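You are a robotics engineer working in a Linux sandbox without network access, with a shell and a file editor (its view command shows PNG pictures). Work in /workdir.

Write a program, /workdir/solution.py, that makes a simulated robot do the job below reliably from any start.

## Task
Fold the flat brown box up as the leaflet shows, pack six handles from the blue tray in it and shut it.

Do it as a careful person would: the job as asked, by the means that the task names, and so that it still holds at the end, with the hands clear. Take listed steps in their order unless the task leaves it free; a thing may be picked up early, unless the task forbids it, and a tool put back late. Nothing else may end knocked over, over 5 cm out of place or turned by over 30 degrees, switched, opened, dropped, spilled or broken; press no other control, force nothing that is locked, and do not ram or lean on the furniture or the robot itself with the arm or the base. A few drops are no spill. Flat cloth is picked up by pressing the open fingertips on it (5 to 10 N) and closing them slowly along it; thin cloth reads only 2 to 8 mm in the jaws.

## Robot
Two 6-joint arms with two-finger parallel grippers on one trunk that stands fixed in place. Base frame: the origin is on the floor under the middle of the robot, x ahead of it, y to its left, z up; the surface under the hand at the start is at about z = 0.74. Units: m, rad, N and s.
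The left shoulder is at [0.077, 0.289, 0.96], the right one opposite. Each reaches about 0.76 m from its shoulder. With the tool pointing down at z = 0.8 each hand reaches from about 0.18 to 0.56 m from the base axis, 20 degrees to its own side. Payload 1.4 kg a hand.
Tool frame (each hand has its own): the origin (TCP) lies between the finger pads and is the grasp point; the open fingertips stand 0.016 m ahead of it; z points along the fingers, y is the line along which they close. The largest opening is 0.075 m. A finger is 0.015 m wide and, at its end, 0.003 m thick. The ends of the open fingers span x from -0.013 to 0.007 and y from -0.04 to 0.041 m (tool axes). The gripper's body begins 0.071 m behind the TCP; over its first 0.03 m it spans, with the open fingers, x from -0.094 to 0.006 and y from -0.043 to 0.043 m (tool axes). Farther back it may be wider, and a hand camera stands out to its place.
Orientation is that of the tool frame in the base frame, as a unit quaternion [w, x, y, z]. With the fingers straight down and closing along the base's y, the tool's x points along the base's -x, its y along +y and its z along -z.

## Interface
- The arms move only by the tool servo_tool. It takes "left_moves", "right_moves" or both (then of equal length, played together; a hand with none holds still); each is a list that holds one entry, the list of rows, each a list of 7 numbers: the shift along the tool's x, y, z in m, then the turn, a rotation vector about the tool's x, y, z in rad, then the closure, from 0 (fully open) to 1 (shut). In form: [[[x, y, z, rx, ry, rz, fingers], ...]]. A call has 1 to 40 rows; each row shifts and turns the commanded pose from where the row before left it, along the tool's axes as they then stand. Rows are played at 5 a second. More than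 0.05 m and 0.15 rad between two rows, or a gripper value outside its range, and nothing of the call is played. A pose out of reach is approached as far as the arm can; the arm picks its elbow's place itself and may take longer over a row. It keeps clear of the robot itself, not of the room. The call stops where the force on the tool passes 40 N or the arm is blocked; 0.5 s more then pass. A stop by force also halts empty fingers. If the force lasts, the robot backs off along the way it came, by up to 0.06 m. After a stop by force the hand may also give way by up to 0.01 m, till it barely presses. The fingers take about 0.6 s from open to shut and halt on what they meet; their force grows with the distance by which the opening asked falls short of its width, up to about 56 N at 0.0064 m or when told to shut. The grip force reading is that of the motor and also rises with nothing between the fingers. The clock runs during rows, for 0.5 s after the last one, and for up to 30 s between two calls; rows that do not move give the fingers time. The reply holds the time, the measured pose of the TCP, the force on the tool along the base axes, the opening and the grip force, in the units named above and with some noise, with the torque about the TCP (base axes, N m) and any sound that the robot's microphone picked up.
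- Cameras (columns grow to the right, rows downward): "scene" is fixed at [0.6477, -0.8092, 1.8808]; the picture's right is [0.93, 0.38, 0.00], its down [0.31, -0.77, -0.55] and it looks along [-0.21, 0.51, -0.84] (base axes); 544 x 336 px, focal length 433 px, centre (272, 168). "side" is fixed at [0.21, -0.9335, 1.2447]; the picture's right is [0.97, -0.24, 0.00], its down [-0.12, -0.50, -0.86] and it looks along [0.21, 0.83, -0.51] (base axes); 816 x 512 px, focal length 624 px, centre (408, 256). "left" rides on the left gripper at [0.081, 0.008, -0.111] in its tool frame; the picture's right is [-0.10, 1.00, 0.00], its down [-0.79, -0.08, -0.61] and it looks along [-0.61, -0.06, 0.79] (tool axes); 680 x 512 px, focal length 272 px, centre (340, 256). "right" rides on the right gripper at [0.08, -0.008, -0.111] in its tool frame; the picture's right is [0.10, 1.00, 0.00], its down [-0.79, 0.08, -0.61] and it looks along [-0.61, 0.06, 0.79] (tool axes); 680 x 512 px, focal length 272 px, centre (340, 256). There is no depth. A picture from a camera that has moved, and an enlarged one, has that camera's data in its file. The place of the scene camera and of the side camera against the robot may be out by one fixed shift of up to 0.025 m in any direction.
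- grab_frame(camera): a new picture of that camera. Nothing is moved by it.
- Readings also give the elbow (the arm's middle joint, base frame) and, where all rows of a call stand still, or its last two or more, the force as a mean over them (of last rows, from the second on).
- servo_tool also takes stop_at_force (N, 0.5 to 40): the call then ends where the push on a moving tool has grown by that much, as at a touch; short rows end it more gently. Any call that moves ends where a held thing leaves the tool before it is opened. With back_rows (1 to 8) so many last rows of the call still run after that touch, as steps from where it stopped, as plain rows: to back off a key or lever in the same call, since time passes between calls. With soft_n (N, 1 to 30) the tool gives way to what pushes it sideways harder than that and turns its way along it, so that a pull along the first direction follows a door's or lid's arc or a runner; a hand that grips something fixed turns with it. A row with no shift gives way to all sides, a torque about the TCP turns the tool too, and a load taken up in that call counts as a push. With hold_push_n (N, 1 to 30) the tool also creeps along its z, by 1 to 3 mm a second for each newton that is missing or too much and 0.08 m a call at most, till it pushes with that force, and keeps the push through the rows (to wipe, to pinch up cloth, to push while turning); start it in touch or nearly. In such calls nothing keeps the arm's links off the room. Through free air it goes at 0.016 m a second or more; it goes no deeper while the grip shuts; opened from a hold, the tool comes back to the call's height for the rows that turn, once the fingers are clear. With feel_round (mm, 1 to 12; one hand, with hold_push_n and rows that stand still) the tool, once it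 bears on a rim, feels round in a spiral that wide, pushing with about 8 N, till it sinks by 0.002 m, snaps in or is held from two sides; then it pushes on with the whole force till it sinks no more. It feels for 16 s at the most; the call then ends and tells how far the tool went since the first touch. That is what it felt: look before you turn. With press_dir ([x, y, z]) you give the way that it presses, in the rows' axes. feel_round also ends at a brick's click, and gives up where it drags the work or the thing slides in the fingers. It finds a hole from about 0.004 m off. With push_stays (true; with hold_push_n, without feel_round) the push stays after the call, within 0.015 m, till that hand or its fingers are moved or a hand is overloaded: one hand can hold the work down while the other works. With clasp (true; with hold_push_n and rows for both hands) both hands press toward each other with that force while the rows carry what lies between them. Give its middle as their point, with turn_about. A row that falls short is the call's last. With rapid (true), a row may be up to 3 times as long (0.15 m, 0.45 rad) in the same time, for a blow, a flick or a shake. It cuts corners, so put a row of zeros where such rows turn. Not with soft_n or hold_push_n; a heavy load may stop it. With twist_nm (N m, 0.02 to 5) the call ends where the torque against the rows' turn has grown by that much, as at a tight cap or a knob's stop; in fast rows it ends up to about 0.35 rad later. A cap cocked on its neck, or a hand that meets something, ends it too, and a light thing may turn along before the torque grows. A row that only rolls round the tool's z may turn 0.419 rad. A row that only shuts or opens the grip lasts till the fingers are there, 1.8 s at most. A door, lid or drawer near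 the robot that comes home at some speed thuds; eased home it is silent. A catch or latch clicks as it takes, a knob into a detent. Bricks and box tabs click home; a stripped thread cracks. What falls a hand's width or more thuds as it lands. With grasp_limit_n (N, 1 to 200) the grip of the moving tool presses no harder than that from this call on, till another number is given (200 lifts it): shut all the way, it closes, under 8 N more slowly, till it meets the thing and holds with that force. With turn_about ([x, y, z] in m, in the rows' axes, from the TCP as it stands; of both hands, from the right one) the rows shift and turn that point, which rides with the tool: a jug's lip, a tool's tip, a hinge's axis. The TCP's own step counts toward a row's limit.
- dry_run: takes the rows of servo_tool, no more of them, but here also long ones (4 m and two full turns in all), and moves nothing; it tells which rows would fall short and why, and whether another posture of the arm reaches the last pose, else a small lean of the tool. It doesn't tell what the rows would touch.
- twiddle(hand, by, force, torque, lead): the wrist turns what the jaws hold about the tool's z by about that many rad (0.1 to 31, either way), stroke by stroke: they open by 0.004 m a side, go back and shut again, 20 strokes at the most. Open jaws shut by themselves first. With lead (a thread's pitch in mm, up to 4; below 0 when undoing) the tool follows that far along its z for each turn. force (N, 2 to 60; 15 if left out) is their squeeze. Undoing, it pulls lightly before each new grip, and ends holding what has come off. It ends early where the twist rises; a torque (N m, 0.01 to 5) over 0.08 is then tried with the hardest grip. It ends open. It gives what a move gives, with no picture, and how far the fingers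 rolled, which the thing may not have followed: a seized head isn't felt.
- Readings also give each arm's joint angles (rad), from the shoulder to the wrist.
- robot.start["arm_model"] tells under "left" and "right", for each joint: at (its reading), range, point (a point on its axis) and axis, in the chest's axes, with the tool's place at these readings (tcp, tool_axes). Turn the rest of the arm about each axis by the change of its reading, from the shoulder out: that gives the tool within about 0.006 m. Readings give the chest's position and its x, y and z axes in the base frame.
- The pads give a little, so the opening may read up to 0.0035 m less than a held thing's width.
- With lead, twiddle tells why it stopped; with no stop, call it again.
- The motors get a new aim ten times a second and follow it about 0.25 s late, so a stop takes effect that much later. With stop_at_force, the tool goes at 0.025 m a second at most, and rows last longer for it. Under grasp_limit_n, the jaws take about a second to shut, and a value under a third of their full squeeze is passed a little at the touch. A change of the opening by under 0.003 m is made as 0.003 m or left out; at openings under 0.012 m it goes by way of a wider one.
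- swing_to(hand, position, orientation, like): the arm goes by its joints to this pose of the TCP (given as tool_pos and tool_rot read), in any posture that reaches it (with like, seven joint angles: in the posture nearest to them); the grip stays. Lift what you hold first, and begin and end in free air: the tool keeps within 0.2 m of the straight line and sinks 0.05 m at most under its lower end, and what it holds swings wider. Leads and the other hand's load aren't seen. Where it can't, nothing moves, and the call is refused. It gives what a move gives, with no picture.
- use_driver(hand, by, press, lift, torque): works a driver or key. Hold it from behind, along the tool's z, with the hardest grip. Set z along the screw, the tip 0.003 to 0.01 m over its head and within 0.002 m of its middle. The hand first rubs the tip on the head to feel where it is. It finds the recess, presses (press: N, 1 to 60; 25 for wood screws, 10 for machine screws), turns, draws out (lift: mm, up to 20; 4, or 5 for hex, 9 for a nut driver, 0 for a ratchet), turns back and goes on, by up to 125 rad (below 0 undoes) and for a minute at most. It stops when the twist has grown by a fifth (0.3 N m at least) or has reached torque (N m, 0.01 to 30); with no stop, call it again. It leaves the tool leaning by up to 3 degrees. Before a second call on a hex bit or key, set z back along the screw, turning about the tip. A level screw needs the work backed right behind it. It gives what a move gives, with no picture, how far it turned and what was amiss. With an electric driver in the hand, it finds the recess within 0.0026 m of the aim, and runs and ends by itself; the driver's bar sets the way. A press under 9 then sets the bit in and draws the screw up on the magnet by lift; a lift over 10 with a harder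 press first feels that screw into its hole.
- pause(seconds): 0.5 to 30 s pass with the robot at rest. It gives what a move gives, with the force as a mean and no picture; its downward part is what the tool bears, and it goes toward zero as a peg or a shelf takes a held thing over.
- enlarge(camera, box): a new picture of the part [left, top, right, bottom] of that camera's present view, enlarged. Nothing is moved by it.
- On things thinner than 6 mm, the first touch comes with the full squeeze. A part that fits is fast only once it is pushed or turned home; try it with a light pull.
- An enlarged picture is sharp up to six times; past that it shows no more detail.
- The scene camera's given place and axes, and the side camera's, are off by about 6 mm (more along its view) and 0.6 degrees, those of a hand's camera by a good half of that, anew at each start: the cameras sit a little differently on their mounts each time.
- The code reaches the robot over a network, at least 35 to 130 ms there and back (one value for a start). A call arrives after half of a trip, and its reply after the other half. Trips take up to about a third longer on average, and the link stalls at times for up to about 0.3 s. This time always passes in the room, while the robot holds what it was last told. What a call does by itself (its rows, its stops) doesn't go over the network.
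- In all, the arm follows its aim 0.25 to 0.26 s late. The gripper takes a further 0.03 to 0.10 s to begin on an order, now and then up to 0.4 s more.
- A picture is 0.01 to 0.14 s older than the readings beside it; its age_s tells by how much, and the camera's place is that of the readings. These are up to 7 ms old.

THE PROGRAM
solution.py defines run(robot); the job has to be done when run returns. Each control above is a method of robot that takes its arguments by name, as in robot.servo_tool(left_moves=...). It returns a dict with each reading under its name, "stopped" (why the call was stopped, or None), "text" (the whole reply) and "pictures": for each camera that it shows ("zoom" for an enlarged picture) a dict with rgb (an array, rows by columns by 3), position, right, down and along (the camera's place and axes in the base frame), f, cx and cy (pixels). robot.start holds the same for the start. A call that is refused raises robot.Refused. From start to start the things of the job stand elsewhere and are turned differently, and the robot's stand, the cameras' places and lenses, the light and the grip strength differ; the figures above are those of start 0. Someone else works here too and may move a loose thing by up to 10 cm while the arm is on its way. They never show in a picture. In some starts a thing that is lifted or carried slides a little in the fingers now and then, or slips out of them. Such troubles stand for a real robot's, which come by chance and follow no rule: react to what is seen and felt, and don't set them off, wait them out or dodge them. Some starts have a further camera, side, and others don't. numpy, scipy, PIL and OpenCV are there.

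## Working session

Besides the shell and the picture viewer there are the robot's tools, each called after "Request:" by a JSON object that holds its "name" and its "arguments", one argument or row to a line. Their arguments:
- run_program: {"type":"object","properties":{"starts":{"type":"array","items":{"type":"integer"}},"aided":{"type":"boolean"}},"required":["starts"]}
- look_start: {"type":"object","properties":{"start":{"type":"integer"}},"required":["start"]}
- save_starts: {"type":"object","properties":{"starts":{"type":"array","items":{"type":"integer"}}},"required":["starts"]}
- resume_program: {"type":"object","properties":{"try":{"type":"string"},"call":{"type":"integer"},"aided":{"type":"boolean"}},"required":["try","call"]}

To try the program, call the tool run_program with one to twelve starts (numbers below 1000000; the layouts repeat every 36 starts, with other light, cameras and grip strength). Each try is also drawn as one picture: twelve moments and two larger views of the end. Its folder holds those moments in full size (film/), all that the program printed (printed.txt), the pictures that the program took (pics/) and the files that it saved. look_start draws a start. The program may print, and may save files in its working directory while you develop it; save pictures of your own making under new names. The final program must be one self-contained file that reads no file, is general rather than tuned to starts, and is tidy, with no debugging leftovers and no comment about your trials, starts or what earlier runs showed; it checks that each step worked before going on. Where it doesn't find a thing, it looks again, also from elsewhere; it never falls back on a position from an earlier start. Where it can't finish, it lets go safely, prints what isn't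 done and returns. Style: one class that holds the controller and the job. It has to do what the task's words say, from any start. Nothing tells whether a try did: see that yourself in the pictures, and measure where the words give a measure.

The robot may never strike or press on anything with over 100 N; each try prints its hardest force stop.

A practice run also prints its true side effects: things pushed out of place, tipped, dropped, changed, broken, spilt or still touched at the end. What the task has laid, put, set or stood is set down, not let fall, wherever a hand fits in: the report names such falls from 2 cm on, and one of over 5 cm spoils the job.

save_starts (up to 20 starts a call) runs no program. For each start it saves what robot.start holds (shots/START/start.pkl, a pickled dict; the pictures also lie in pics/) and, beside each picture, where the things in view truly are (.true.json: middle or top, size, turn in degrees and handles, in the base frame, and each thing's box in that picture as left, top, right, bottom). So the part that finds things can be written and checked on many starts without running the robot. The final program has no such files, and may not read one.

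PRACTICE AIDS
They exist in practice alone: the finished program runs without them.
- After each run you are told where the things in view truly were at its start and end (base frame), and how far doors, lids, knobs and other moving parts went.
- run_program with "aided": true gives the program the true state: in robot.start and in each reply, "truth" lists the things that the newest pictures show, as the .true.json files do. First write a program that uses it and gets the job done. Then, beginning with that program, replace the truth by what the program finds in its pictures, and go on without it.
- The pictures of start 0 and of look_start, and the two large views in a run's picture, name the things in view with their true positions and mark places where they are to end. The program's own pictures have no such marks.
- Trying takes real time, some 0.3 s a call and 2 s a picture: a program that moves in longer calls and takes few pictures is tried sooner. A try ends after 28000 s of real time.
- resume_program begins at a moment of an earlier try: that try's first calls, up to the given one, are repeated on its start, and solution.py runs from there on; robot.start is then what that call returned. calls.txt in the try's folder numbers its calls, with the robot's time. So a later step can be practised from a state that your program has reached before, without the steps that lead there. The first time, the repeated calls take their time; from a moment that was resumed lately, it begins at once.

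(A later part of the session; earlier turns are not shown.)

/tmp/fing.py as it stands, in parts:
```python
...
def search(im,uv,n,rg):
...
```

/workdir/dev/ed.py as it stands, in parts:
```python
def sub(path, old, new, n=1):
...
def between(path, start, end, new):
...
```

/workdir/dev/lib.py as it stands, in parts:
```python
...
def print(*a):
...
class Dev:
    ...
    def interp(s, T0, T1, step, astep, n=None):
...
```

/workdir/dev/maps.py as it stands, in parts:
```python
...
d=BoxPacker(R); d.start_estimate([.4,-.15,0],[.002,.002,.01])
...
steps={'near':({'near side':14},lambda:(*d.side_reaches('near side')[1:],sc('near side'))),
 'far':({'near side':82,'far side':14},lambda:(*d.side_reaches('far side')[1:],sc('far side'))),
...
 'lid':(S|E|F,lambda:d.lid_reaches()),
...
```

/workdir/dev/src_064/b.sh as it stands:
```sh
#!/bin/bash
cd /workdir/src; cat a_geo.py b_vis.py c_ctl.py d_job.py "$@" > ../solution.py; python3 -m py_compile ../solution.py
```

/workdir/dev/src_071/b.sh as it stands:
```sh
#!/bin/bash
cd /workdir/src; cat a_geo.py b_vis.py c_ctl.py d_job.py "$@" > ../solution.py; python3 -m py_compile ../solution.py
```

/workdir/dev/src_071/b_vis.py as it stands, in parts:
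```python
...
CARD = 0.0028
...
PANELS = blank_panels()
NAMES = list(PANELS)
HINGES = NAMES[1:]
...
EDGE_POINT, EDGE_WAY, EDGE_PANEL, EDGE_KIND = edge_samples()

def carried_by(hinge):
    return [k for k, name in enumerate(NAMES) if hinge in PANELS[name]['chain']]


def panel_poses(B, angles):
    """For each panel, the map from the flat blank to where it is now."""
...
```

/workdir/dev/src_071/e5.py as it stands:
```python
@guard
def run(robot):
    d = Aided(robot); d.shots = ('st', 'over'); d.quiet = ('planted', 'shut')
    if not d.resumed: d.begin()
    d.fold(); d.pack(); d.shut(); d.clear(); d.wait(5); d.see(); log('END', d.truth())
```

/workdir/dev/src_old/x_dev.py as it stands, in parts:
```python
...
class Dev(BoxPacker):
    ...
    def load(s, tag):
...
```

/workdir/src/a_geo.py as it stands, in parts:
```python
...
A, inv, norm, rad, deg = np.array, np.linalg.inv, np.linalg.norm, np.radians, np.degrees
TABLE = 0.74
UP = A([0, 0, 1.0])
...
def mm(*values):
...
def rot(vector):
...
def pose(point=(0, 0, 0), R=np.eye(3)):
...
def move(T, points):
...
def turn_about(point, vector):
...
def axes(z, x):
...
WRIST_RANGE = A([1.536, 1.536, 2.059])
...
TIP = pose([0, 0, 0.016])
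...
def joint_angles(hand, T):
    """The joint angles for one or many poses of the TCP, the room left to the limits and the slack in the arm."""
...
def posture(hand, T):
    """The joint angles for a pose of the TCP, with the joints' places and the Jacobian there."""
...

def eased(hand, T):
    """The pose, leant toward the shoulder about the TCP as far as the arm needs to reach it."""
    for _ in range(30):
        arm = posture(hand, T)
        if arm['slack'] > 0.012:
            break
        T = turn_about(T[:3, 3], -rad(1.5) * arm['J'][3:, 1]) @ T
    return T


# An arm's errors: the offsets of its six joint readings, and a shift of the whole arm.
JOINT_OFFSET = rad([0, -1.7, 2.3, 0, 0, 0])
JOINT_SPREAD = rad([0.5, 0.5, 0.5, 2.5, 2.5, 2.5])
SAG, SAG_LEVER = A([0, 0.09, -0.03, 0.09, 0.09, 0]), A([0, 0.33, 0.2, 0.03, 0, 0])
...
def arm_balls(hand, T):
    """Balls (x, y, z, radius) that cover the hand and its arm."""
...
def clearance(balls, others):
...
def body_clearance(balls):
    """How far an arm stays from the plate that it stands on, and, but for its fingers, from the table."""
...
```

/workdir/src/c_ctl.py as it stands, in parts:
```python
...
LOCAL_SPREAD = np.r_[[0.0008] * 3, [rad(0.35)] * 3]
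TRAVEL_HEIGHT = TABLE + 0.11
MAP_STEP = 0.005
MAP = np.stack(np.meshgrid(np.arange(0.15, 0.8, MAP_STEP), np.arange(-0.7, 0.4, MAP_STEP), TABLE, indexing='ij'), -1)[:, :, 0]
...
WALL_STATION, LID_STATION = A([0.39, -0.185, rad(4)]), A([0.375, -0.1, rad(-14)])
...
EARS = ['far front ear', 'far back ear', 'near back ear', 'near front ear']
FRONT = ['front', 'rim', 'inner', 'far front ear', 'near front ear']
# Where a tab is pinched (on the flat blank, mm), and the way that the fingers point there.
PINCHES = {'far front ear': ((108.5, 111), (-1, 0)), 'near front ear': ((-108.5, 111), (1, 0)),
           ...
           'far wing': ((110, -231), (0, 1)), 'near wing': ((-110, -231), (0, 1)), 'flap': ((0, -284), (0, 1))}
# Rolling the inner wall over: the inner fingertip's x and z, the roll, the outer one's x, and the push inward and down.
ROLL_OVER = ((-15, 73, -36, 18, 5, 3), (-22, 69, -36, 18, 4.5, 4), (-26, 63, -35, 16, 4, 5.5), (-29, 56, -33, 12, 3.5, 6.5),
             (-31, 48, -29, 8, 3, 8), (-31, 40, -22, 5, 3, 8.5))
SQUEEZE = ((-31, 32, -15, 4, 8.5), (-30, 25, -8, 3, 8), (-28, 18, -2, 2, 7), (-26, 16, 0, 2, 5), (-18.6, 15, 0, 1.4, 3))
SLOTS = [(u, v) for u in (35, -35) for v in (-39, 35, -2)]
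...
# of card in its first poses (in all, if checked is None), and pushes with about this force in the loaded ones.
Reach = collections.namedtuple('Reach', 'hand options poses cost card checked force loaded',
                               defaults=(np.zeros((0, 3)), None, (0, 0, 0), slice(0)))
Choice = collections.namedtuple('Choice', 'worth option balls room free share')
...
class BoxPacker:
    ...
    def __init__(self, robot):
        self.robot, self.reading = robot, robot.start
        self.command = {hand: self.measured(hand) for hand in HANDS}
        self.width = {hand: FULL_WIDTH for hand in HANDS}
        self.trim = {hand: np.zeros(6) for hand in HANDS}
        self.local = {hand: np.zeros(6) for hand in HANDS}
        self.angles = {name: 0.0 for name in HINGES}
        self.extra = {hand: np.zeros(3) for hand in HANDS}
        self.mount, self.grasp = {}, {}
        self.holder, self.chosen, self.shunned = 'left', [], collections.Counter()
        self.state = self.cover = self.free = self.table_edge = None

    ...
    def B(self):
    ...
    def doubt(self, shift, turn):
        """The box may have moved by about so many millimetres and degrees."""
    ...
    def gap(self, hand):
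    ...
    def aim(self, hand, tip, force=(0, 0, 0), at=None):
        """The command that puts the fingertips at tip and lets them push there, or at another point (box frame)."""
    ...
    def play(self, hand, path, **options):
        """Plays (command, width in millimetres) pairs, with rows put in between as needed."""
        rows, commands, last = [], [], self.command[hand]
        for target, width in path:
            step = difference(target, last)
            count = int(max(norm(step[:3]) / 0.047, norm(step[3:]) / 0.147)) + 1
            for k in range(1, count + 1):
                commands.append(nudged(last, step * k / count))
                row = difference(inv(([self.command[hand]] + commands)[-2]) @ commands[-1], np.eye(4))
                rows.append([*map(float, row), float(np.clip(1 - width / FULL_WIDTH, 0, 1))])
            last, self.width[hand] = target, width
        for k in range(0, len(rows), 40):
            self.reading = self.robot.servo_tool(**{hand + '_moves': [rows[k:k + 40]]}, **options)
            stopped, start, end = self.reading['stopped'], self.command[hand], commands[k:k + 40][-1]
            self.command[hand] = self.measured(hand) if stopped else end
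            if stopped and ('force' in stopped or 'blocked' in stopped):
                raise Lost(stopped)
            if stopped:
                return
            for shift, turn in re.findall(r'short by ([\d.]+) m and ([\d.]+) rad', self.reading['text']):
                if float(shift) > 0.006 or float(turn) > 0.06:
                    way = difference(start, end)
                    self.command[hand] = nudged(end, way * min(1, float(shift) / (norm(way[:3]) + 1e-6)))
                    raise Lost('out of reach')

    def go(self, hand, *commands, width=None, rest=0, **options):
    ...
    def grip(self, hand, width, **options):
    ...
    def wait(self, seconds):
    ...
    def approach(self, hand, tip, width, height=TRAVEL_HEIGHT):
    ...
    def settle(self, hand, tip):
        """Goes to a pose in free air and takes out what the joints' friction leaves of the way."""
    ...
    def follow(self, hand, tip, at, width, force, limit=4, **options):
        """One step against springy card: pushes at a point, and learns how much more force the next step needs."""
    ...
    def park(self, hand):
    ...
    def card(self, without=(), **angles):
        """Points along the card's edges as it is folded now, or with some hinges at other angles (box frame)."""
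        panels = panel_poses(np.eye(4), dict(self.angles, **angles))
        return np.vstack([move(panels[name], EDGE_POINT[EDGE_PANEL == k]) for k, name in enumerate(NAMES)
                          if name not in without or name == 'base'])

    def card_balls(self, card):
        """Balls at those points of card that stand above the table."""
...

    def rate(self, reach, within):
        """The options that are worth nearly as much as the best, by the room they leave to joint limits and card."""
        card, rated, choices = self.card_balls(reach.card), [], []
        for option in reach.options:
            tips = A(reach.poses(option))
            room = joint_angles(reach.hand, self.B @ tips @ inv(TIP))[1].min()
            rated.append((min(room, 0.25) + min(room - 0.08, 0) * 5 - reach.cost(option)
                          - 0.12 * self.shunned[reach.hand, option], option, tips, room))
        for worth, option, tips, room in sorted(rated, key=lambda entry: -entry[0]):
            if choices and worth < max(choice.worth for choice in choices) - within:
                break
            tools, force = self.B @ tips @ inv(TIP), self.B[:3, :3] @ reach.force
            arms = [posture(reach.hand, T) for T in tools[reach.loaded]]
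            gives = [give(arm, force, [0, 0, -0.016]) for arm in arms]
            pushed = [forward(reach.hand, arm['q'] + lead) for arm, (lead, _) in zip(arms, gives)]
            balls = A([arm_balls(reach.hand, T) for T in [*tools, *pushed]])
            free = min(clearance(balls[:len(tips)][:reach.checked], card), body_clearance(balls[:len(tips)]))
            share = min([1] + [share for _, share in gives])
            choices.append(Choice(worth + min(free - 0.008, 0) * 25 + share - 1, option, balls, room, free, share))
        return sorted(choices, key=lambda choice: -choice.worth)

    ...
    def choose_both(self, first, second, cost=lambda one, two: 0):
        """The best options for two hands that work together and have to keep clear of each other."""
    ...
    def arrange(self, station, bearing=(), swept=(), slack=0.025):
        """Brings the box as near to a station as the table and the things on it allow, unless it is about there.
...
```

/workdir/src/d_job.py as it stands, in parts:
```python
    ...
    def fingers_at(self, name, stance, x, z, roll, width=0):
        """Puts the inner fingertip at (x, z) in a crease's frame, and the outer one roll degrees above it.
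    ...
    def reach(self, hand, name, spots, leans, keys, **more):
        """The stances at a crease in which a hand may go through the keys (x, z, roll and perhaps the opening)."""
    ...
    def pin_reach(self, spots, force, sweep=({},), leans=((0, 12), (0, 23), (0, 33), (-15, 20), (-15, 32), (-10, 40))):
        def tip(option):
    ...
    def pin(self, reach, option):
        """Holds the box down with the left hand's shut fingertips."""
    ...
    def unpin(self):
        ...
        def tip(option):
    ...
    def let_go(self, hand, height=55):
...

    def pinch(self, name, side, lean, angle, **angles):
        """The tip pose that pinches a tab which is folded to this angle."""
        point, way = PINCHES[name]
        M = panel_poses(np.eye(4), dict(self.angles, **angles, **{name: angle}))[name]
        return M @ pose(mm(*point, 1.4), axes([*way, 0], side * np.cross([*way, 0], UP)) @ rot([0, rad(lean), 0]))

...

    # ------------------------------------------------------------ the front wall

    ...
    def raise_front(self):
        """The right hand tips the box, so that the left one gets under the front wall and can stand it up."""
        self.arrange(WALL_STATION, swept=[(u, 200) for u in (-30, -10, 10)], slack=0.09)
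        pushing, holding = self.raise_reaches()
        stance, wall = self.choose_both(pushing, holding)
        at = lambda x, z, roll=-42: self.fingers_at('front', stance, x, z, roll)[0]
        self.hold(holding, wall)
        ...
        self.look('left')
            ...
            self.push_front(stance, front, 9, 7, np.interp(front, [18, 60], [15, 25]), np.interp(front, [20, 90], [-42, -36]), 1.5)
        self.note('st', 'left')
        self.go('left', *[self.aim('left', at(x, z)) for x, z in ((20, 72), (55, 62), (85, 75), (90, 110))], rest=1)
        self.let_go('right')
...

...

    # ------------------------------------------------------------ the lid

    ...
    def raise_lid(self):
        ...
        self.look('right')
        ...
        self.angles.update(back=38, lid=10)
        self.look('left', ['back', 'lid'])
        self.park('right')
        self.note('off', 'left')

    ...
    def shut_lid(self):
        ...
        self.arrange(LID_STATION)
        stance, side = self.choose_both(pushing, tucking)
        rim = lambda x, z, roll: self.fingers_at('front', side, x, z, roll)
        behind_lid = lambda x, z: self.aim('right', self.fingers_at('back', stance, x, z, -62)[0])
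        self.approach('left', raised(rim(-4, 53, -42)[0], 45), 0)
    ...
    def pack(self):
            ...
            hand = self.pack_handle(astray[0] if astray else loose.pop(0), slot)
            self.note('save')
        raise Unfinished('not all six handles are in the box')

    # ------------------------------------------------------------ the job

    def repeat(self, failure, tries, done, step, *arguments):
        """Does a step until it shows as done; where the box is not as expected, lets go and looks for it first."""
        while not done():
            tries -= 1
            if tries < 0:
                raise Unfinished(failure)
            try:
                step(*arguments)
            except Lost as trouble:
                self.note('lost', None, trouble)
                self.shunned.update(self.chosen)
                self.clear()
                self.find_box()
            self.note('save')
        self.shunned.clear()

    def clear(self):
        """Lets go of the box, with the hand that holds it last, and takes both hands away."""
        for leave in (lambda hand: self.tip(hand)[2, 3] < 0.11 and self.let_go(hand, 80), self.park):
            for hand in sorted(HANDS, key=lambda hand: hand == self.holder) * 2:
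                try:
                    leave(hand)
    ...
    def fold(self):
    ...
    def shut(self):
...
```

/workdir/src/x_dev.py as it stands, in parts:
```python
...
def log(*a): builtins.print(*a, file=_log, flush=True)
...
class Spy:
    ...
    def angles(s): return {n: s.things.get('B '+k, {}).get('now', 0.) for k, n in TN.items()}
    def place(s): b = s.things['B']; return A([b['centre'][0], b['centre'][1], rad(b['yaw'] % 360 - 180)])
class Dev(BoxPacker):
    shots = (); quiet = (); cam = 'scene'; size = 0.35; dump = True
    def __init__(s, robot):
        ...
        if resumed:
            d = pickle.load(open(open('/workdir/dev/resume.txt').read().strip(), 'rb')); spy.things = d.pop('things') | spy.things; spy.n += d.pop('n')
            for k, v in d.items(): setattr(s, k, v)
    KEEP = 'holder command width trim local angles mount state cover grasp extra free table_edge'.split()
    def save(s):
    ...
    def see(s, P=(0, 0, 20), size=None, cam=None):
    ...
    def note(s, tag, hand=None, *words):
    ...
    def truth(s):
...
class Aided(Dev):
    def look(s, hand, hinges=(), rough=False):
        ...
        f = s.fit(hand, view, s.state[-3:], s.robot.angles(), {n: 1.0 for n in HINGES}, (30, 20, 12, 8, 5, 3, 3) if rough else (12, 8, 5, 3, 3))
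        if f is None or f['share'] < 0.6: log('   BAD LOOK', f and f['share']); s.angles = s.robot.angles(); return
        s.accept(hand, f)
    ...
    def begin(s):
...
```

```bash
cd /workdir; cat dev/maps.py; cat dev/mock.py; cat dev/ed.py; cat src/e7.py
```

```text
import sys,os,pickle
os.chdir('/tmp'); exec(open('/workdir/solution.py').read())
class R: start=pickle.load(open('/workdir/shots/14/start.pkl','rb'))
d=BoxPacker(R); d.start_estimate([.4,-.15,0],[.002,.002,.01])
d.table_edge=0
S={'near side':82,'far side':82}; E={n:88 for n in EARS}; F=dict(front=90,rim=87,inner=93); Lr=dict(back=38,lid=10); W={'far wing':88,'near wing':88}
sc=lambda name:(lambda stance, spot: (spot[0][1] - stance[0] * d.crease(name)[1, 1]) / 400)
steps={'near':({'near side':14},lambda:(*d.side_reaches('near side')[1:],sc('near side'))),
 'far':({'near side':82,'far side':14},lambda:(*d.side_reaches('far side')[1:],sc('far side'))),
 'raise':(S|E,d.raise_reaches),
 'roll':(S|E|dict(front=49),lambda:d.roll_reaches()[:2]),
 'lid':(S|E|F,lambda:d.lid_reaches()),
 'flap':(S|E|F|Lr|W,lambda:(d.twist_reach('flap',[0],[100]),d.base_pin())),
 'shut':(S|E|F|Lr|W|dict(flap=55),lambda:d.shut_reaches())}
for k,n in enumerate(EARS): steps[''.join(w[0] for w in n.split())]=(S|{m:88 for m in EARS[:k]},lambda n=n:d.ear_reaches(n))
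for n in W:
  steps[n[0]+'w1']=(S|E|F|Lr,lambda n=n:(d.twist_reach(n,[0],[85]),d.base_pin())); steps[n[0]+'w2']=(S|E|F|Lr|{n:46},lambda n=n:(d.twist_reach(n,[68],[157]),d.base_pin()))
def ev(name,p):
    d.angles={n:0. for n in HINGES}|steps[name][0]; d.state[-3:]=[p[0]/1000,p[1]/1000,rad(p[2])]
    d.choose_both(*steps[name][1]()); return d.best
if __name__=='__main__':
  if len(sys.argv)>2:
    for name in sys.argv[1].split():
      for p in eval(sys.argv[2]):
        t=time.time(); w,a,b,f=ev(name,p); print(name,p,'%.2f apart %.0f'%(w,f*1000),*['| %s room %.2f free %.0f share %.2f'%(re.sub(r'np.float64|\.0','',str(c.option)),c.room,c.free*1000,c.share) for c in(a,b)],'%.1fs'%(time.time()-t))
  else:
    for name in sys.argv[1].split():
      print(name,' yaw -15|0|15; x 360 400 440 480; entries: worth*10')
      for y in(-70,-120,-170,-220):
        print('%5d'%y,' | '.join(' '.join('%3.0f'%max(-99,ev(name,(x,y,yaw))[0]*10) for x in(360,400,440,480)) for yaw in(-15,0,15)),flush=True)
import sys,os,pickle
os.chdir('/tmp'); exec(open('/workdir/solution.py').read())
log=print
L=pickle.load(open('/workdir/dev/lay.pkl','rb'))
class Fake:
    Refused=Exception
    def __init__(s,i): s.start=pickle.load(open('/workdir/shots/%d/start.pkl'%i,'rb')); s.r=dict(s.start,stopped=None,text=''); s.n=s.rows=0; s.low=2.2
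    def servo_tool(s,**k):
        s.n+=1
        for h in HANDS:
            for row in k.get(h+'_moves',[[]])[0]:
                w,x,y,z=s.r[h+'_tool_rot']; T=pose(s.r[h+'_tool_pos'],Rotation.from_quat([x,y,z,w]).as_matrix())@pose(row[:3],rot(row[3:6])); s.rows+=1
                assert norm(row[:3])<=.05 and norm(row[3:6])<=.15
                r=posture(h,T)['room']
                if r<-0.1: s.bad=min(getattr(s,'bad',0),r)
                s.r[h+'_tool_pos']=T[:3,3]; s.r[h+'_tool_rot']=np.roll(Rotation.from_matrix(T[:3,:3]).as_quat(),1); s.r[h+'_finger_gap']=max(s.low,75*(1-row[6]))/1000
        return dict(s.r)
    def pause(s,**k): return dict(s.r)
class Mock(BoxPacker):
    def note(s,tag,hand=None,*w):
        if getattr(s.robot,'bad',0): print('   OUT',s.step,tag,round(s.robot.bad,2)); s.robot.bad=0
        if tag=='choose':
            r,f=float(w[1].split()[1]),min(float(w[1].split()[3]),float((w[1].split()+[0,99])[5])-12)
            if r<0.14 or f<3 or V: print('  ',s.step,hand,*w)
        elif tag in('arrange','tight'): print('  ',s.step,tag,*w)
        elif tag=='plan' and (V or w[-1][[0,2]].min()<.14 or w[-1][[1,3]].min()<.001): print('  ',*w)
    def repeat(s,f,t,done,step,*a): s.step=step.__name__+' '+str(a[0] if a and isinstance(a[0],str) else ''); super().repeat(f,t,done,step,*a)
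    def nip_side(s,name,reach): super().nip_side(name,reach); s.angles[name]=14
    def look(s,*a,**k): pass
    def survey(s):
        l=s.l; P=MAP[...,:2].astype(np.float32); free=np.ones(MAP.shape[:2],np.uint8); cell=lambda Q: np.int32(((Q[:,:2]-MAP[0,0,:2])/MAP_STEP)[:,::-1])
        cv2.fillConvexPoly(free,cell(l['tray']),0); free[(MAP[...,0]>l['xmax']+0.012)&(MAP[...,1]<0.02)]=0; free[MAP[...,1]<-0.62]=0
        s.table_edge=min(.37,l['place'][0]-0.135); s.free=(cv2.distanceTransform(free,2,5)-cv2.distanceTransform(1-free,2,5))*MAP_STEP; s.park('left')
    def see_handles(s,hand): return s.H
    def contents(s,hand): s.step='pack'; return s.done,[]
    def search_handles(s): return sorted(s.H,key=lambda h:h[0])
    def pack_handle(s,h,slot): s.done.append(np.r_[move(s.B,mm(*slot,17)),0]); s.robot.low=26; r=super().pack_handle(h,slot); s.robot.low=2.2; return r
V=len(sys.argv)>2
for i in eval(sys.argv[1]):
    r=Fake(i); d=Mock(r); d.l=L[i]; d.step='cal'; d.done=[]; d.H=[np.r_[h[:3],rad(h[3]%180-90)] for h in L[i]['H']]; print(i,np.round(L[i]['place']*[1000,1000,57.3]))
    t=time.time(); d.start_estimate(L[i]['place'],[.002,.002,.01]); d.park('left'); d.calibrate(); d.survey(); exec(os.environ.get('DO','d.fold(); d.pack(); r.low=2; d.shut(); d.clear()')); print('   calls',r.n,'rows',r.rows,'%.0f s'%(time.time()-t),flush=True)
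def sub(path, old, new, n=1):
    path='/workdir/src/'+{'a':'a_geo.py','b':'b_vis.py','c':'c_ctl.py','d':'d_job.py','x':'x_dev.py'}.get(path,path)
    s=open(path).read(); assert s.count(old)==n,(path,old,s.count(old)); open(path,'w').write(s.replace(old,new))
def between(path, start, end, new):
    path='/workdir/src/'+{'a':'a_geo.py','b':'b_vis.py','c':'c_ctl.py','d':'d_job.py','x':'x_dev.py'}.get(path,path)
    s=open(path).read(); assert s.count(start)==1,(start,s.count(start)); i=s.index(start); j=s.index(end,i+1) if end else len(s); open(path,'w').write(s[:i]+new+s[j:])
MOST_GIVE = 1
@guard
def run(robot):
    d = Aided(robot)
    pinning = d.side_reaches('near side')[2]
    d.park('right')
    for option, way in ((((20, 40), (-10, 40), 225), (-0.14, 0, -1)), (((0, 60), (0, 33), 90), (0, 0, -1)), (((0, 60), (0, 20), 180), (0.3, 0, -1))):
        tip = pinning.poses(option)[0]
        d.approach('left', raised(tip, 45), 0); d.settle('left', raised(tip, 14)); d.press_on('left', tip, A(way) * 9)
        try:
            for f in np.arange(11, 28, 1.5):
                c = d.aim('left', tip, A(way) * f)
                d.go('left', c, rest=1)
                e = difference(c, d.measured('left'))
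                log(option, f, 'err %.0f mm %.2f rad' % (norm(e[:3]) * 1000, norm(e[3:])), np.round(posture('left', c)['q'] - posture('left', d.measured('left'))['q'], 2), np.round(d.reading['left_wrist_force']))
        except Lost as t:
            e = difference(c, d.measured('left')); log('LOST', f, t, 'err %.0f mm %.2f rad' % (norm(e[:3]) * 1000, norm(e[3:])), np.round(posture('left', c)['q'] - posture('left', d.measured('left'))['q'], 2))
        d.lift_off('left', 60)
```

```bash
cd /workdir; cat > /tmp/wing.py <<'E'
import sys; sys.argv=['x']; __name__='m'
exec(open('/workdir/dev/maps.py').read())
def pinch(name,point,way,side,lean,angle,**angles):
    M=panel_poses(np.eye(4),dict(d.angles,**angles,**{name:angle}))[name]
    out=rot(UP*PANELS[name]['way'])[:,0]; way=A([*way,0.]); c,s=np.cos(rad(lean)),np.sin(rad(lean))
    return M@pose(mm(*point,1.4),axes(way*c-out*s,side*(out*c+way*s)))
def face(name,step=.012):
    c=PANELS[name]['corners']; lo,hi=c.min(0),c.max(0)
    return A([[u,v,CARD/2] for u in np.arange(lo[0]+.006,hi[0],step) for v in np.arange(lo[1]+.006,hi[1],step)])
for st in [(375,-100,-14),(390,-150,0),(375,-110,10)]:
  d.state[-3:]=[st[0]/1000,st[1]/1000,rad(st[2])]
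  for name,k in(('far wing',1),('near wing',-1)):
    d.angles={n:0. for n in HINGES}|S|E|F|Lr|({'far wing':88} if k<0 else {})
    P=panel_poses(np.eye(4),d.angles)
    card=np.vstack([d.card([name])]+[move(P[n],face(n)) for n in('lid',)]+[move(P['flap'],face('flap')*[.85,1,1])])
    cb=d.card_balls(card)
    print(st,name)
    for v in(-233,-200):
      for side in(1,-1):
        out=[]
        for lean in(0,15,30,45,60,75,90,110,130):
            angs=np.arange(0,158,7.85); tips=A([pinch(name,(k*108,v),(0,1),side,lean,a) for a in angs]); T=d.B@tips@inv(TIP)
            room=joint_angles('right',T)[1]; balls=[arm_balls('right',t) for t in T]
            free=A([min(clearance(b[1:],cb),body_clearance(b)) for b in balls])
            ok=(room>0.1)&(free>-0.002)
            runs=[(angs[g[0]],angs[g[-1]]) for g in np.split(np.arange(len(ok)),np.flatnonzero(np.diff(ok))+1) if ok[g[0]]]
            out.append('%d:'%lean+(','.join('%.0f-%.0f'%r for r in runs) or '-'))
        print('  v',v,'side',side,'  '.join(out))
E
python3 /tmp/wing.py
```

```text
(375, -100, -14) far wing
  v -233 side 1 0:-  15:-  30:71-118  45:78-149  60:86-149  75:110-149  90:126-149  110:-  130:-
  v -233 side -1 0:0-110  15:16-126  30:55-133  45:71-149  60:78-157  75:86-157  90:102-157  110:118-141  130:-
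  v -200 side 1 0:-  15:-  30:-  45:78-118  60:94-141  75:110-149  90:133-149  110:-  130:-
  v -200 side -1 0:0-118  15:0-126  30:55-141  45:71-149  60:78-157  75:86-157  90:102-141,157-157  110:-  130:-
(375, -100, -14) near wing
  v -233 side 1 0:-  15:-  30:8-110  45:39-86  60:39-47  75:-  90:-  110:-  130:-
  v -233 side -1 0:71-133  15:47-141  30:39-149  45:39-149  60:31-126  75:47-110  90:63-94  110:-  130:-
  v -200 side 1 0:-  15:-  30:-  45:47-78  60:39-39  75:-  90:-  110:-  130:-
  v -200 side -1 0:55-118  15:39-133  30:47-149  45:39-149  60:47-133  75:63-110  90:63-94  110:-  130:-
(390, -150, 0) far wing
  v -233 side 1 0:-  15:-  30:71-118  45:78-149  60:78-149  75:86-149  90:94-157  110:110-141  130:-
  v -233 side -1 0:71-86  15:71-102  30:78-110  45:78-118  60:86-126  75:86-133  90:94-133  110:102-126  130:-
  v -200 side 1 0:-  15:-  30:-  45:71-118  60:78-141  75:86-149  90:94-149  110:118-141  130:-
  v -200 side -1 0:24-94  15:63-102  30:71-118  45:78-126  60:78-133  75:86-133  90:94-133  110:102-110  130:-
(390, -150, 0) near wing
  v -233 side 1 0:-  15:-  30:0-118  45:0-126  60:31-118  75:47-102  90:55-78  110:-  130:-
  v -233 side -1 0:102-133  15:86-141  30:71-141  45:55-126  60:55-118  75:55-110  90:47-102  110:55-94  130:-
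  v -200 side 1 0:-  15:-  30:-  45:8-118  60:47-118  75:55-94  90:55-63  110:-  130:-
  v -200 side -1 0:94-118  15:78-133  30:63-149  45:47-133  60:55-126  75:55-118  90:47-110  110:63-63,94-94  130:-
(375, -110, 10) far wing
  v -233 side 1 0:-  15:-  30:78-118  45:78-149  60:86-149  75:86-149  90:86-157  110:102-141  130:-
  v -233 side -1 0:-  15:78-94  30:78-110  45:78-118  60:86-126  75:86-126  90:86-126  110:94-126  130:-
  v -200 side 1 0:-  15:-  30:-  45:78-118  60:78-141  75:86-149  90:86-149  110:110-133  130:-
  v -200 side -1 0:55-86  15:71-102  30:78-110  45:78-118  60:78-126  75:86-133  90:86-133  110:102-110  130:-
(375, -110, 10) near wing
  v -233 side 1 0:-  15:-  30:0-118  45:0-126  60:8-8,24-118  75:47-110  90:55-86  110:55-55  130:-
  v -233 side -1 0:102-133  15:94-141  30:78-133  45:63-126  60:55-118  75:55-110  90:55-110  110:55-94  130:-
  v -200 side 1 0:-  15:-  30:-  45:8-118  60:39-118  75:55-102  90:55-78  110:-  130:-
  v -200 side -1 0:102-118  15:86-133  30:71-141  45:55-133  60:55-126  75:55-118  90:47-110  110:94-94  130:-
```

```bash
cd /workdir; cp -r src dev/src_072; cat > /tmp/ed1.py <<'E'
import sys; sys.path.insert(0,'/workdir/dev')
from ed import *
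between('a','def eased(hand, T):','\n\n# An arm', '''def eased(hand, T):
    """The pose, leant about the TCP as far as the arm needs to reach it."""
    for _ in range(40):
        arm = posture(hand, T)
        beyond = arm['q'][3:] - np.clip(arm['q'][3:], 0.07 - WRIST_RANGE, WRIST_RANGE - 0.07)
        if arm['slack'] > 0.012 and not beyond.any():
            break
        T = turn_about(T[:3, 3], -rad(1.5) * arm['J'][3:] @ np.r_[0, arm['slack'] <= 0.012, 0, np.sign(beyond)]) @ T
    return T
''')
sub('b','''

def carried_by(hinge):''','''

def face_samples(name, step=0.014):
    """Points spread over a panel's face."""
    corners = PANELS[name]['corners'][:, :2]
    grid = itertools.product(*[np.arange(low + step / 2, high, step) for low, high in zip(corners.min(0), corners.max(0))])
    return A([(u, v, CARD / 2) for u, v in grid if cv2.pointPolygonTest(np.float32(corners), (u, v), False) > 0]).reshape(-1, 3)


PANEL_POINTS = {name: np.vstack([EDGE_POINT[EDGE_PANEL == k], face_samples(name)]) for k, name in enumerate(NAMES)}


def carried_by(hinge):''')
between('c','# Where a tab is pinched','# Rolling the inner', '''# Where a tab may be pinched (on the flat blank, mm), a way along its crease, and how far the fingers may lean from that way.
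PINCHES = {'flap': ([(0, -284)], (1, 0), (90, 78, 102, 66, 114))}
for _side, _k in (('far', 1), ('near', -1)):
    PINCHES[_side + ' wing'] = ([(_k * 107, -231), (_k * 107, -200)], (0, 1), (0, 15, 30, 45, 60, 75))
    for _end, _j in (('front', 1), ('back', -1)):
        PINCHES['%s %s ear' % (_side, _end)] = ([(_k * 108.5, _j * 111)], (-_k, 0), (0, 12, -12, 24, 36))
''')
sub('c','''Reach = collections.namedtuple('Reach', 'hand options poses cost card checked force loaded',
                               defaults=(np.zeros((0, 3)), None, (0, 0, 0), slice(0)))''','''Reach = collections.namedtuple('Reach', 'hand options poses cost card checked force loaded margin',
                               defaults=(np.zeros((0, 3)), None, (0, 0, 0), slice(0), 0.008))''')
sub('c','''        self.holder, self.chosen''','''        self.clicks = 0
        self.holder, self.chosen''')
sub('c','''            stopped, start, end =''','''            self.clicks += self.reading['text'].count('click')
            stopped, start, end =''')
sub('c','''        """Points along the card's edges as it is folded now''','''        """Points on the card as it is folded now''')
sub('c','''        return np.vstack([move(panels[name], EDGE_POINT[EDGE_PANEL == k]) for k, name in enumerate(NAMES)
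                          if name not in without or name == 'base'])''','''        return np.vstack([move(panels[name], PANEL_POINTS[name]) for name in NAMES if name not in without or name == 'base'])''')
sub('c','''    def rate(self, reach, within):''','''    def room_on_table(self, balls):
        """How far an arm stays, but for its fingers, from the things that stand on the table."""
        balls = balls[..., 7:, :].reshape(-1, 4)
        beside = map_coordinates(self.free, (balls[:, :2] - MAP[0, 0, :2]).T / MAP_STEP, order=1, mode='nearest')
        return float((np.hypot(np.maximum(beside, 0), np.maximum(balls[:, 2] - THINGS_TOP, 0)) - balls[:, 3]).min())

    def rate(self, reach, within):''')
sub('c','''            free = min(clearance(balls[:len(tips)][:reach.checked], card), body_clearance(balls[:len(tips)]))''','''            real = balls[:len(tips)]
            free = min(clearance(real[:reach.checked], card) - reach.margin, min(body_clearance(real), self.room_on_table(real)) - 0.008)''')
sub('c','min(free - 0.008, 0) * 25','min(free, 0) * 25')
sub('c','TRAVEL_HEIGHT = TABLE + 0.11','TRAVEL_HEIGHT, THINGS_TOP = TABLE + 0.11, TABLE + 0.032')
between('d','    def pinch(self','    # ------------------------------------------------------------ the front wall','''    def pinch(self, name, grasp, angle, **angles):
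        """The tip pose that pinches a tab which is folded to this angle: at a point, facing a side and with a lean."""
        (point, side, lean), out, way = grasp, rot(UP * PANELS[name]['way'])[:, 0], A([*PINCHES[name][1], 0])
        M, c, s = panel_poses(np.eye(4), dict(self.angles, **angles, **{name: angle}))[name], np.cos(rad(lean)), np.sin(rad(lean))
        return M @ pose(mm(*point, 1.4), axes(way * c - out * s, side * (out * c + way * s)))

    def twist_reach(self, name, leads, ends, **angles):
        """The ways to pinch a tab, with the jaws turned ahead of it by one of the leads, and to turn it to one of the ends."""
        def poses(option):
            grasp, lead, end = option
            swing = pose(move(flat[grasp], [0, 0, 0]) * 0)
            tips = [turn_about(pivot, shaft * rad(angle)) @ flat[grasp] for angle in np.linspace(now + lead, end, 5)]
            return [tips[0] @ pose(mm(0, 0, -35))] + tips

        (points, _, leans), now = PINCHES[name], self.angles[name]
        parent = panel_poses(np.eye(4), dict(self.angles, **angles))[PANELS[name]['parent']]
        pivot, shaft = move(parent, PANELS[name]['point']), parent[:3, :3] @ PANELS[name]['axis']
        flat = {grasp: self.pinch(name, grasp, 0, **angles) for grasp in itertools.product(points, (1, -1), leans)}
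        return Reach('right', list(itertools.product(flat, leads, ends)), poses,
                     lambda option: abs(option[0][2] - leans[0]) / 400 + option[1] / 120 + (ends[0] - option[2]) / 60,
                     self.card([name], **angles), None, (0, 0, -12 * (name in EARS)), slice(1, None), 0.001)

    def twist(self, name, twisting, pinning, **held):
        """The left hand holds the box down, while the right one pinches a tab and turns it past where it is to rest."""
        (grasp, lead, end), spot = self.choose_both(twisting, pinning)
        hinges, start = PANELS[name]['chain'], self.angles[name] + lead
        at = lambda angle, **angles: self.pinch(name, grasp, angle, **angles)
        before = lambda back: pose(at(self.angles[name])[:3, 3], at(start)[:3, :3]) @ pose(mm(0, 0, -back))
        self.park('left')
        self.approach('right', before(55), 36)
        self.pin(pinning, spot)
        self.look('right', hinges)
        self.settle('right', before(30))
        self.settle('right', before(0))
        self.grip('right', 0, grasp_limit_n=40)
        self.note('pinch', 'right', name)
        if self.gap('right') > 1:
            bent = lambda angle: {hinge: np.interp(angle, [start, start + 40], [self.angles[hinge], held[hinge]]) for hinge in held}
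            turn = lambda a, b, step: [self.aim('right', at(angle, **bent(angle)), twisting.force) for angle in np.r_[a:b:step, b]]
            self.go('right', *turn(start, end, 7.5))
            self.wait(5)
            self.note('over', 'right', name)
            self.angles[name] = max(self.angles[name], 0.64 * (end - 13))
            self.go('right', *turn(end, max(self.angles[name], start), -8), self.aim('right', at(max(self.angles[name], start))), rest=1)
        self.grip('right', 25)
        self.go('right', *[eased('right', self.aim('right', self.tip('right') @ pose(mm(0, 0, -back)))) for back in (6, 25, 55)], rest=1)
        self.unpin()
        self.look('right', hinges)
        self.note('off', 'right', name)

    def ear_reaches(self, name):
        return [self.twist_reach(name, (0, 15), (157, 150), **{PANELS[name]['parent']: 88}),
                self.pin_reach(((0, 160), (-55, 160), (55, 160), (0, 135), (-55, 135)), (0, 0, -12))]

    def fold_ear(self, name):
        self.arrange(WALL_STATION, [(-88, 73), (-88, -73)] if 'near' in name else ())
        self.twist(name, *self.ear_reaches(name), **{PANELS[name]['parent']: 88})

    def base_pin(self):
        return self.pin_reach(list(itertools.product((0, -25, 25), (15, -5, 35))), (0, 0, -13), leans=((0, 12), (0, 23), (-15, 20), (-28, 14)))

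    def wing_reaches(self, name):
        return self.twist_reach(name, (0, 10, 20), (157, 151, *range(140, int(self.angles[name]) + 70, -10))), self.base_pin()

    def fold_wing(self, name):
        """A wing turns farther than the wrist, so it may take two goes."""
        self.arrange(LID_STATION)
        self.twist(name, *self.wing_reaches(name))

    def fold_flap(self):
        self.arrange(LID_STATION)
        held = dict(back=self.angles['back'] - 8, lid=self.angles['lid'] - 7)
        self.twist('flap', self.twist_reach('flap', (0, 10), (100,), **held), self.base_pin(), **held)

''')
sub('d',"            swing = pose(move(flat[grasp], [0, 0, 0]) * 0)\n","")
between('d',"        self.note('st', 'left')\n        for x, z, roll, outer, down in SQUEEZE:","    # ------------------------------------------------------------ the lid",'''        self.note('save')
        self.lock_front(stance)

    def lock_front(self, stance):
        """Squeezes the doubled front wall and eases off in turn, till its tabs click into their slots."""
        jaws = lambda x, z, roll, outer: self.fingers_at('front', stance, x, z, roll, (outer - x) / np.cos(rad(roll)))
        self.clicks = 0
        for x, z, roll, outer, down in SQUEEZE:
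            self.follow('left', *jaws(x, z, roll, outer), A([0, -1, -down]), 4, grasp_limit_n=50)
        self.note('st', 'left')
        upright = jaws(-3.4, 9, 0, -3.4)[0]
        for width in (20, 15, 13, 13, 13, 13):
            self.state[-3:-1] += self.B[:2, 1] * (self.tip('left')[1, 3] - upright[1, 3])
            self.go('left', self.aim('left', upright, [0, 0, -1]), width=width, rest=2)
            self.note('eased', 'left', width)
            self.grip('left', 0, rest=3, grasp_limit_n=200)
            self.note('st', 'left', self.clicks)
            if self.clicks:
                break
        self.let_go('left')
        self.doubt(4, 2)
        self.angles.update(front=90, rim=80, inner=100)
        self.look('left', ['front', 'rim', 'inner'])
        self.note('off', 'left')

''')
sub('d',"(-26, 16, 0, 2, 5), (-18.6, 15, 0, 1.4, 3))","",0)
sub('c',"(-28, 18, -2, 2, 7), (-26, 16, 0, 2, 5), (-18.6, 15, 0, 1.4, 3))","(-28, 18, -2, 2, 7), (-24, 12, 0, 2, 5))")
sub('d',"""        self.look('left', ['back', 'lid'])
        self.park('right')
""","""        self.look('left', ['back', 'lid'])
""")
sub('d',"""        stance, side = self.choose_both(pushing, tucking)
""","""        stance, side = self.choose_both(pushing, tucking)
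        self.park('right')
""")
sub('x',"KEEP = 'holder","KEEP = 'clicks holder")
sub('x',"f['share'] < 0.6","f['share'] < 0.35")
E
python3 /tmp/ed1.py && bash src/b.sh x_dev.py e5.py && python3 - <<'E'
s=open('/workdir/dev/maps.py').read()
s=s.replace("d.table_edge=0","d.table_edge=0; d.free=np.ones(MAP.shape[:2])")
s=s.replace("d.twist_reach('flap',[0],[100])","d.twist_reach('flap',(0,10),[100],back=30,lid=3)")
s=s.replace("lambda n=n:(d.twist_reach(n,[0],[85]),d.base_pin())); steps[n[0]+'w2']=(S|E|F|Lr|{n:46},lambda n=n:(d.twist_reach(n,[68],[157]),d.base_pin()))","lambda n=n:d.wing_reaches(n)); steps[n[0]+'w2']=(S|E|F|Lr|{n:66},lambda n=n:d.wing_reaches(n))")
open('/workdir/dev/maps.py','w').write(s)
E
python3 dev/maps.py 'ffe fbe nbe nfe' '[(390,-185,4),(420,-220,-10)]';  python3 dev/maps.py 'fw1 fw2 nw1 nw2 flap' '[(375,-100,-14),(400,-130,0)]'
```

```text
ffe (390, -185, 4) 0.24 apart 28 | (((108.5, 111), 1, 0), 0, 157) room 0.14 free -3 share 1.00 | ((-55, 160), (0, 33), 225) room 0.59 free 11 share 1.00 1.0s
ffe (420, -220, -10) 0.25 apart 30 | (((108.5, 111), 1, 0), 15, 157) room 0.30 free -3 share 1.00 | ((-55, 160), (-15, 20), 225) room 0.77 free 27 share 1.00 0.7s
fbe (390, -185, 4) 0.44 apart 59 | (((108.5, -111), 1, 12), 0, 157) room 0.44 free 2 share 1.00 | ((0, 160), (0, 12), 180) room 0.64 free 38 share 1.00 0.9s
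fbe (420, -220, -10) 0.44 apart 33 | (((108.5, -111), 1, 12), 0, 157) room 0.55 free 2 share 1.00 | ((-55, 160), (0, 12), 90) room 0.39 free 21 share 1.00 0.8s
nbe (390, -185, 4) 0.47 apart 46 | (((-108.5, -111), -1, 0), 0, 157) room 0.62 free 3 share 1.00 | ((0, 160), (0, 12), 135) room 0.54 free 29 share 1.00 0.8s
nbe (420, -220, -10) 0.47 apart 63 | (((-108.5, -111), -1, 0), 0, 157) room 0.54 free 3 share 1.00 | ((-55, 160), (0, 12), 180) room 0.29 free 28 share 1.00 0.8s
nfe (390, -185, 4) 0.41 apart 29 | (((-108.5, 111), -1, -12), 0, 157) room 0.44 free 1 share 1.00 | ((55, 160), (0, 23), 135) room 0.48 free 48 share 1.00 0.8s
nfe (420, -220, -10) 0.37 apart 25 | (((-108.5, 111), -1, -12), 0, 157) room 0.30 free 1 share 1.00 | ((0, 160), (-10, 40), 180) room 0.57 free 30 share 1.00 0.8s
fw1 (375, -100, -14) -0.32 apart 58 | (((107, -200), -1, 0), 0, 110) room 0.27 free -0 share 1.00 | ((0, 15), (0, 12), 90) room 0.27 free 22 share 1.00 2.0s
fw1 (400, -130, 0) -1.75 apart 75 | (((107, -200), -1, 0), 20, 110) room -0.10 free 5 share 1.00 | ((-25, 35), (0, 12), 90) room 0.25 free 5 share 1.00 1.2s
fw2 (375, -100, -14) 0.07 apart 26 | (((107, -200), -1, 45), 10, 151) room 0.17 free 4 share 1.00 | ((-25, 15), (0, 23), 135) room 0.51 free 7 share 1.00 2.1s
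fw2 (400, -130, 0) -0.11 apart 111 | (((107, -200), 1, 0), 0, 157) room 0.22 free -22 share 1.00 | ((-25, 35), (0, 12), 90) room 0.25 free 5 share 1.00 1.9s
nw1 (375, -100, -14) -0.48 apart 96 | (((-107, -231), 1, 15), 0, 120) room 0.18 free -9 share 1.00 | ((0, 15), (0, 12), 90) room 0.27 free 22 share 1.00 3.0s
nw1 (400, -130, 0) -0.12 apart 98 | (((-107, -231), 1, 15), 0, 140) room 0.21 free -9 share 1.00 | ((-25, 35), (0, 12), 90) room 0.25 free 5 share 1.00 2.9s
nw2 (375, -100, -14) 0.18 apart 29 | (((-107, -200), -1, 45), 0, 151) room 0.20 free 4 share 1.00 | ((0, 15), (0, 23), 135) room 0.33 free 7 share 1.00 2.1s
nw2 (400, -130, 0) 0.08 apart 29 | (((-107, -200), -1, 30), 0, 140) room 0.22 free 10 share 1.00 | ((-25, 35), (0, 12), 90) room 0.25 free 5 share 1.00 1.4s
flap (375, -100, -14) 0.41 apart 34 | (((0, -284), -1, 78), 0, 100) room 0.39 free 15 share 1.00 | ((0, 15), (-15, 20), 180) room 0.76 free 2 share 1.00 0.6s
flap (400, -130, 0) 0.38 apart 26 | (((0, -284), -1, 66), 0, 100) room 0.28 free 15 share 1.00 | ((-25, 15), (0, 23), 135) room 0.34 free 7 share 1.00 0.7s
```

```bash
cd /workdir; python3 - <<'E'
import sys; sys.path.insert(0,'/workdir/dev')
from ed import *
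sub('c','min(free, 0) * 25 + share','min(free, 0) * 25 + min(free + 0.005, 0) * 50 + share')
sub('d','option[1] / 120 + (ends[0] - option[2]) / 60,','option[1] / 120 + np.interp(ends[0] - option[2], (0, 7, 17, 77), (0, 0.1, 0.4, 0.7)),')
E
bash src/b.sh x_dev.py e5.py; sed -i "s/if r<0.14 or f<3 or V/if r<0.14 or f<-4 or V/" dev/mock.py
(python3 dev/mock.py "range(0,10)" > /tmp/m1.txt 2>&1 &  python3 dev/mock.py "range(10,20)" > /tmp/m2.txt 2>&1; wait); cat /tmp/m1.txt /tmp/m2.txt | sed 's/np.float64//g' | cut -c1-150 | grep -v "calls"
```

```text
Still running in the background as job /tmp/bash_jobs.1000/1564089c440f (pid 9997).
```

```bash
cd /workdir; cat /tmp/m1.txt /tmp/m2.txt | sed 's/np.float64//g' | cut -c1-130 | grep -v "arrange" | head -120; grep -c arrange /tmp/m1.txt
```

```text
0 [ 385. -231.    0.]
   fold_wing far wing right (((107, -200), -1, 45), 10, 151) room 0.12 free 4 apart 25 share 1.00
   fold_wing near wing right (((-107, -231), 1, 30), 0, 100) room 0.11 free -0 apart 91 share 1.00
   calls 402 rows 2470 198 s
1 [ 520. -174.   -9.]
   fold_side near side left ((0, 84), (-15, 32), 225) room 0.08 free 21 apart 27 share 0.69
   fold_wing far wing right (((107, -200), -1, 45), 20, 151) room 0.13 free 4 apart 53 share 1.00
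   fold_wing near wing right (((-107, -200), -1, 30), 0, 151) room 0.34 free -5 apart 39 share 1.00
   calls 411 rows 2531 154 s
2 [ 499. -175.  -13.]
   fold_side near side left ((0, 84), (-15, 32), 225) room 0.10 free 15 apart 23 share 0.71
   fold_wing far wing right (((107, -231), 1, 45), 10, 151) room 0.24 free -5 apart 43 share 1.00
   fold_wing near wing right (((-107, -200), -1, 30), 0, 151) room 0.27 free -5 apart 38 share 1.00
   calls 434 rows 2780 118 s
3 [ 418. -295.    0.]
   fold_wing far wing right (((107, -231), 1, 45), 20, 151) room 0.17 free -5 apart 44 share 1.00
   calls 420 rows 2780 126 s
4 [368. -62. -18.]
   fold_wing far wing right (((107, -200), -1, 45), 10, 151) room 0.12 free 4 apart 38 share 1.00
   fold_wing near wing right (((-107, -231), 1, 30), 0, 100) room 0.10 free -0 apart 74 share 1.00
   calls 402 rows 2467 80 s
5 [ 430. -170.    0.]
   fold_wing far wing right (((107, -200), -1, 45), 10, 151) room 0.12 free 4 apart 25 share 1.00
   fold_wing near wing right (((-107, -231), 1, 30), 0, 100) room 0.12 free -0 apart 91 share 1.00
   pack tight right 3
   calls 402 rows 2488 87 s
6 [ 475. -174.   19.]
   fold_wing near wing right (((-107, -231), 1, 30), 0, 100) room 0.10 free -0 apart 92 share 1.00
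   fold_wing near wing right (((-107, -200), -1, 30), 0, 151) room 0.29 free -5 apart 44 share 1.00
   left [0.663 0.083 0.757 0.035] (-35, -2) (-12, 43) 31 [ 0.23  -0.008  1.     0.804  0.006  1.   ]
   calls 411 rows 2542 114 s
7 [ 405. -168.   13.]
   fold_wing far wing right (((107, -200), -1, 45), 20, 151) room 0.13 free 4 apart 23 share 1.00
   fold_wing near wing right (((-107, -231), 1, 30), 0, 100) room 0.13 free -0 apart 90 share 1.00
   calls 402 rows 2471 89 s
8 [ 441. -203.  -14.]
   fold_wing near wing right (((-107, -231), 1, 30), 0, 100) room 0.11 free -0 apart 73 share 1.00
   calls 429 rows 2555 79 s
9 [ 412. -144.  -23.]
   fold_wing far wing right (((107, -200), -1, 45), 10, 151) room 0.12 free 4 apart 38 share 1.00
   fold_wing near wing right (((-107, -231), 1, 30), 0, 100) room 0.10 free -0 apart 74 share 1.00
   calls 402 rows 2466 103 s
10 [ 405. -232.   -9.]
   fold_wing far wing right (((107, -231), 1, 45), 20, 151) room 0.19 free -5 apart 45 share 1.00
   calls 415 rows 2642 215 s
11 [ 354. -103.    3.]
   fold_wing far wing right (((107, -200), -1, 45), 10, 151) room 0.12 free 4 apart 38 share 1.00
   fold_wing near wing right (((-107, -231), 1, 30), 0, 100) room 0.10 free -0 apart 74 share 1.00
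   calls 402 rows 2456 134 s
12 [395. -96.   4.]
   fold_wing far wing right (((107, -200), -1, 45), 10, 151) room 0.12 free 4 apart 38 share 1.00
   fold_wing near wing right (((-107, -231), 1, 30), 0, 100) room 0.10 free -0 apart 74 share 1.00
   calls 402 rows 2491 107 s
13 [ 506. -150.  -13.]
   fold_wing far wing right (((107, -200), -1, 45), 20, 151) room 0.13 free 4 apart 53 share 1.00
   fold_wing near wing right (((-107, -200), -1, 30), 0, 151) room 0.34 free -5 apart 39 share 1.00
   left [0.655 0.119 0.757 0.105] (-35, -2) (-12, 35) 35 [0.112 0.012 1.    0.792 0.002 1.   ]
   calls 411 rows 2512 144 s
14 [ 506. -101.   -3.]
   fold_wing far wing right (((107, -200), -1, 45), 20, 151) room 0.13 free 4 apart 53 share 1.00
   fold_wing near wing right (((-107, -200), -1, 30), 0, 151) room 0.34 free -5 apart 39 share 1.00
   calls 411 rows 2533 110 s
15 [ 403. -123.    8.]
   fold_wing far wing right (((107, -200), -1, 45), 10, 151) room 0.12 free 4 apart 38 share 1.00
   fold_wing near wing right (((-107, -231), 1, 30), 0, 100) room 0.10 free -0 apart 74 share 1.00
   calls 402 rows 2496 108 s
16 [ 447. -228.  -13.]
   fold_wing near wing right (((-107, -231), 1, 30), 0, 100) room 0.12 free -0 apart 73 share 1.00
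   calls 411 rows 2504 106 s
17 [ 473. -205.    3.]
   fold_wing near wing right (((-107, -231), 1, 30), 0, 100) room 0.10 free -0 apart 92 share 1.00
   fold_wing near wing right (((-107, -200), -1, 30), 0, 151) room 0.29 free -5 apart 44 share 1.00
   left [0.661 0.16  0.757 0.262] (-35, 35) (-12, 35) 35 [0.131 0.012 1.    1.118 0.002 1.   ]
   left [0.67  0.089 0.757 0.087] (-35, -2) (-12, 43) 31 [ 0.185 -0.008  1.     0.804  0.006  1.   ]
   calls 412 rows 2573 91 s
18 [ 377. -239.    3.]
   fold_wing far wing right (((107, -200), -1, 45), 10, 151) room 0.11 free 4 apart 38 share 1.00
   fold_wing near wing right (((-107, -231), 1, 30), 0, 100) room 0.08 free -0 apart 74 share 1.00
   calls 422 rows 2643 65 s
19 [ 409. -238.   22.]
   fold_wing far wing right (((107, -200), -1, 45), 10, 151) room 0.12 free 4 apart 38 share 1.00
   fold_wing near wing right (((-107, -231), 1, 30), 0, 100) room 0.10 free -0 apart 74 share 1.00
   calls 402 rows 2484 110 s
29
```

```bash
cd /workdir; sed -n 233,237p runs/072_start11/calls.txt | cut -c1-200; head -3 runs/072_start11/calls.txt | cut -c1-200; ls runs/07*/ | head -5; ls -d runs/06[5-9]* runs/07*; head -5 runs/070*/calls.txt | cut -c1-200; du -sh runs; df -h /workdir | tail -1
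```

```text
233 441.1 s servo_tool
234 442.5 s servo_tool
235 442.6 s grab_frame
236 446.6 s servo_tool
237 451.5 s servo_tool
1 1.7 s servo_tool
2 3.7 s servo_tool
3 3.8 s grab_frame
runs/070_start14/:
calls.txt
film
film.png
log.txt
runs/065_start0
runs/065_start5
runs/066_start5
runs/067_start0
runs/067_start11
runs/067_start14
runs/067_start3
runs/068_start5
runs/069_start0
runs/069_start11
runs/069_start14
runs/069_start3
runs/070_start14
runs/071_start14
runs/072_start1
runs/072_start11
runs/072_start3
1 3.1 s servo_tool
2 5.7 s servo_tool
3 5.8 s grab_frame
4 10.3 s servo_tool
5 10.4 s grab_frame
1.7G	runs
/dev/vda        252G  3.3G   78G   5% /
```

```bash
cd /workdir; python3 - <<'E'
import sys; sys.path.insert(0,'/workdir/dev')
from ed import *
sub('x',"""pickle.load(open(open('/workdir/dev/resume.txt').read().strip(), 'rb'));""","""pickle.load(open(min(open('/workdir/dev/resume.txt').read().split(), key=lambda p: abs(ck_time(p) - spy.start['clock'])), 'rb'));""")
sub('x',"class Dev(BoxPacker):","""def ck_time(p):
    n = re.search(r'ck_(\\d+)', p).group(1)
    return [float(l.split()[1]) for l in open(os.path.dirname(p) + '/calls.txt') if l.split()[0] == n][0]
class Dev(BoxPacker):""")
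E
cat > src/e6.py <<'E'
@guard
def run(robot):
    d = Aided(robot); d.shots = ('st', 'over'); d.quiet = ('planted', 'shut')
    if not d.resumed: d.begin()
    d.fold(); d.pack(); d.shut(); d.clear(); d.wait(5); d.see(); log('END', d.truth())
E
echo "/workdir/runs/072_start11/ck_235.pkl /workdir/runs/072_start1/ck_258.pkl" > dev/resume.txt; bash src/b.sh x_dev.py e6.py
```

```text
(no output)
```

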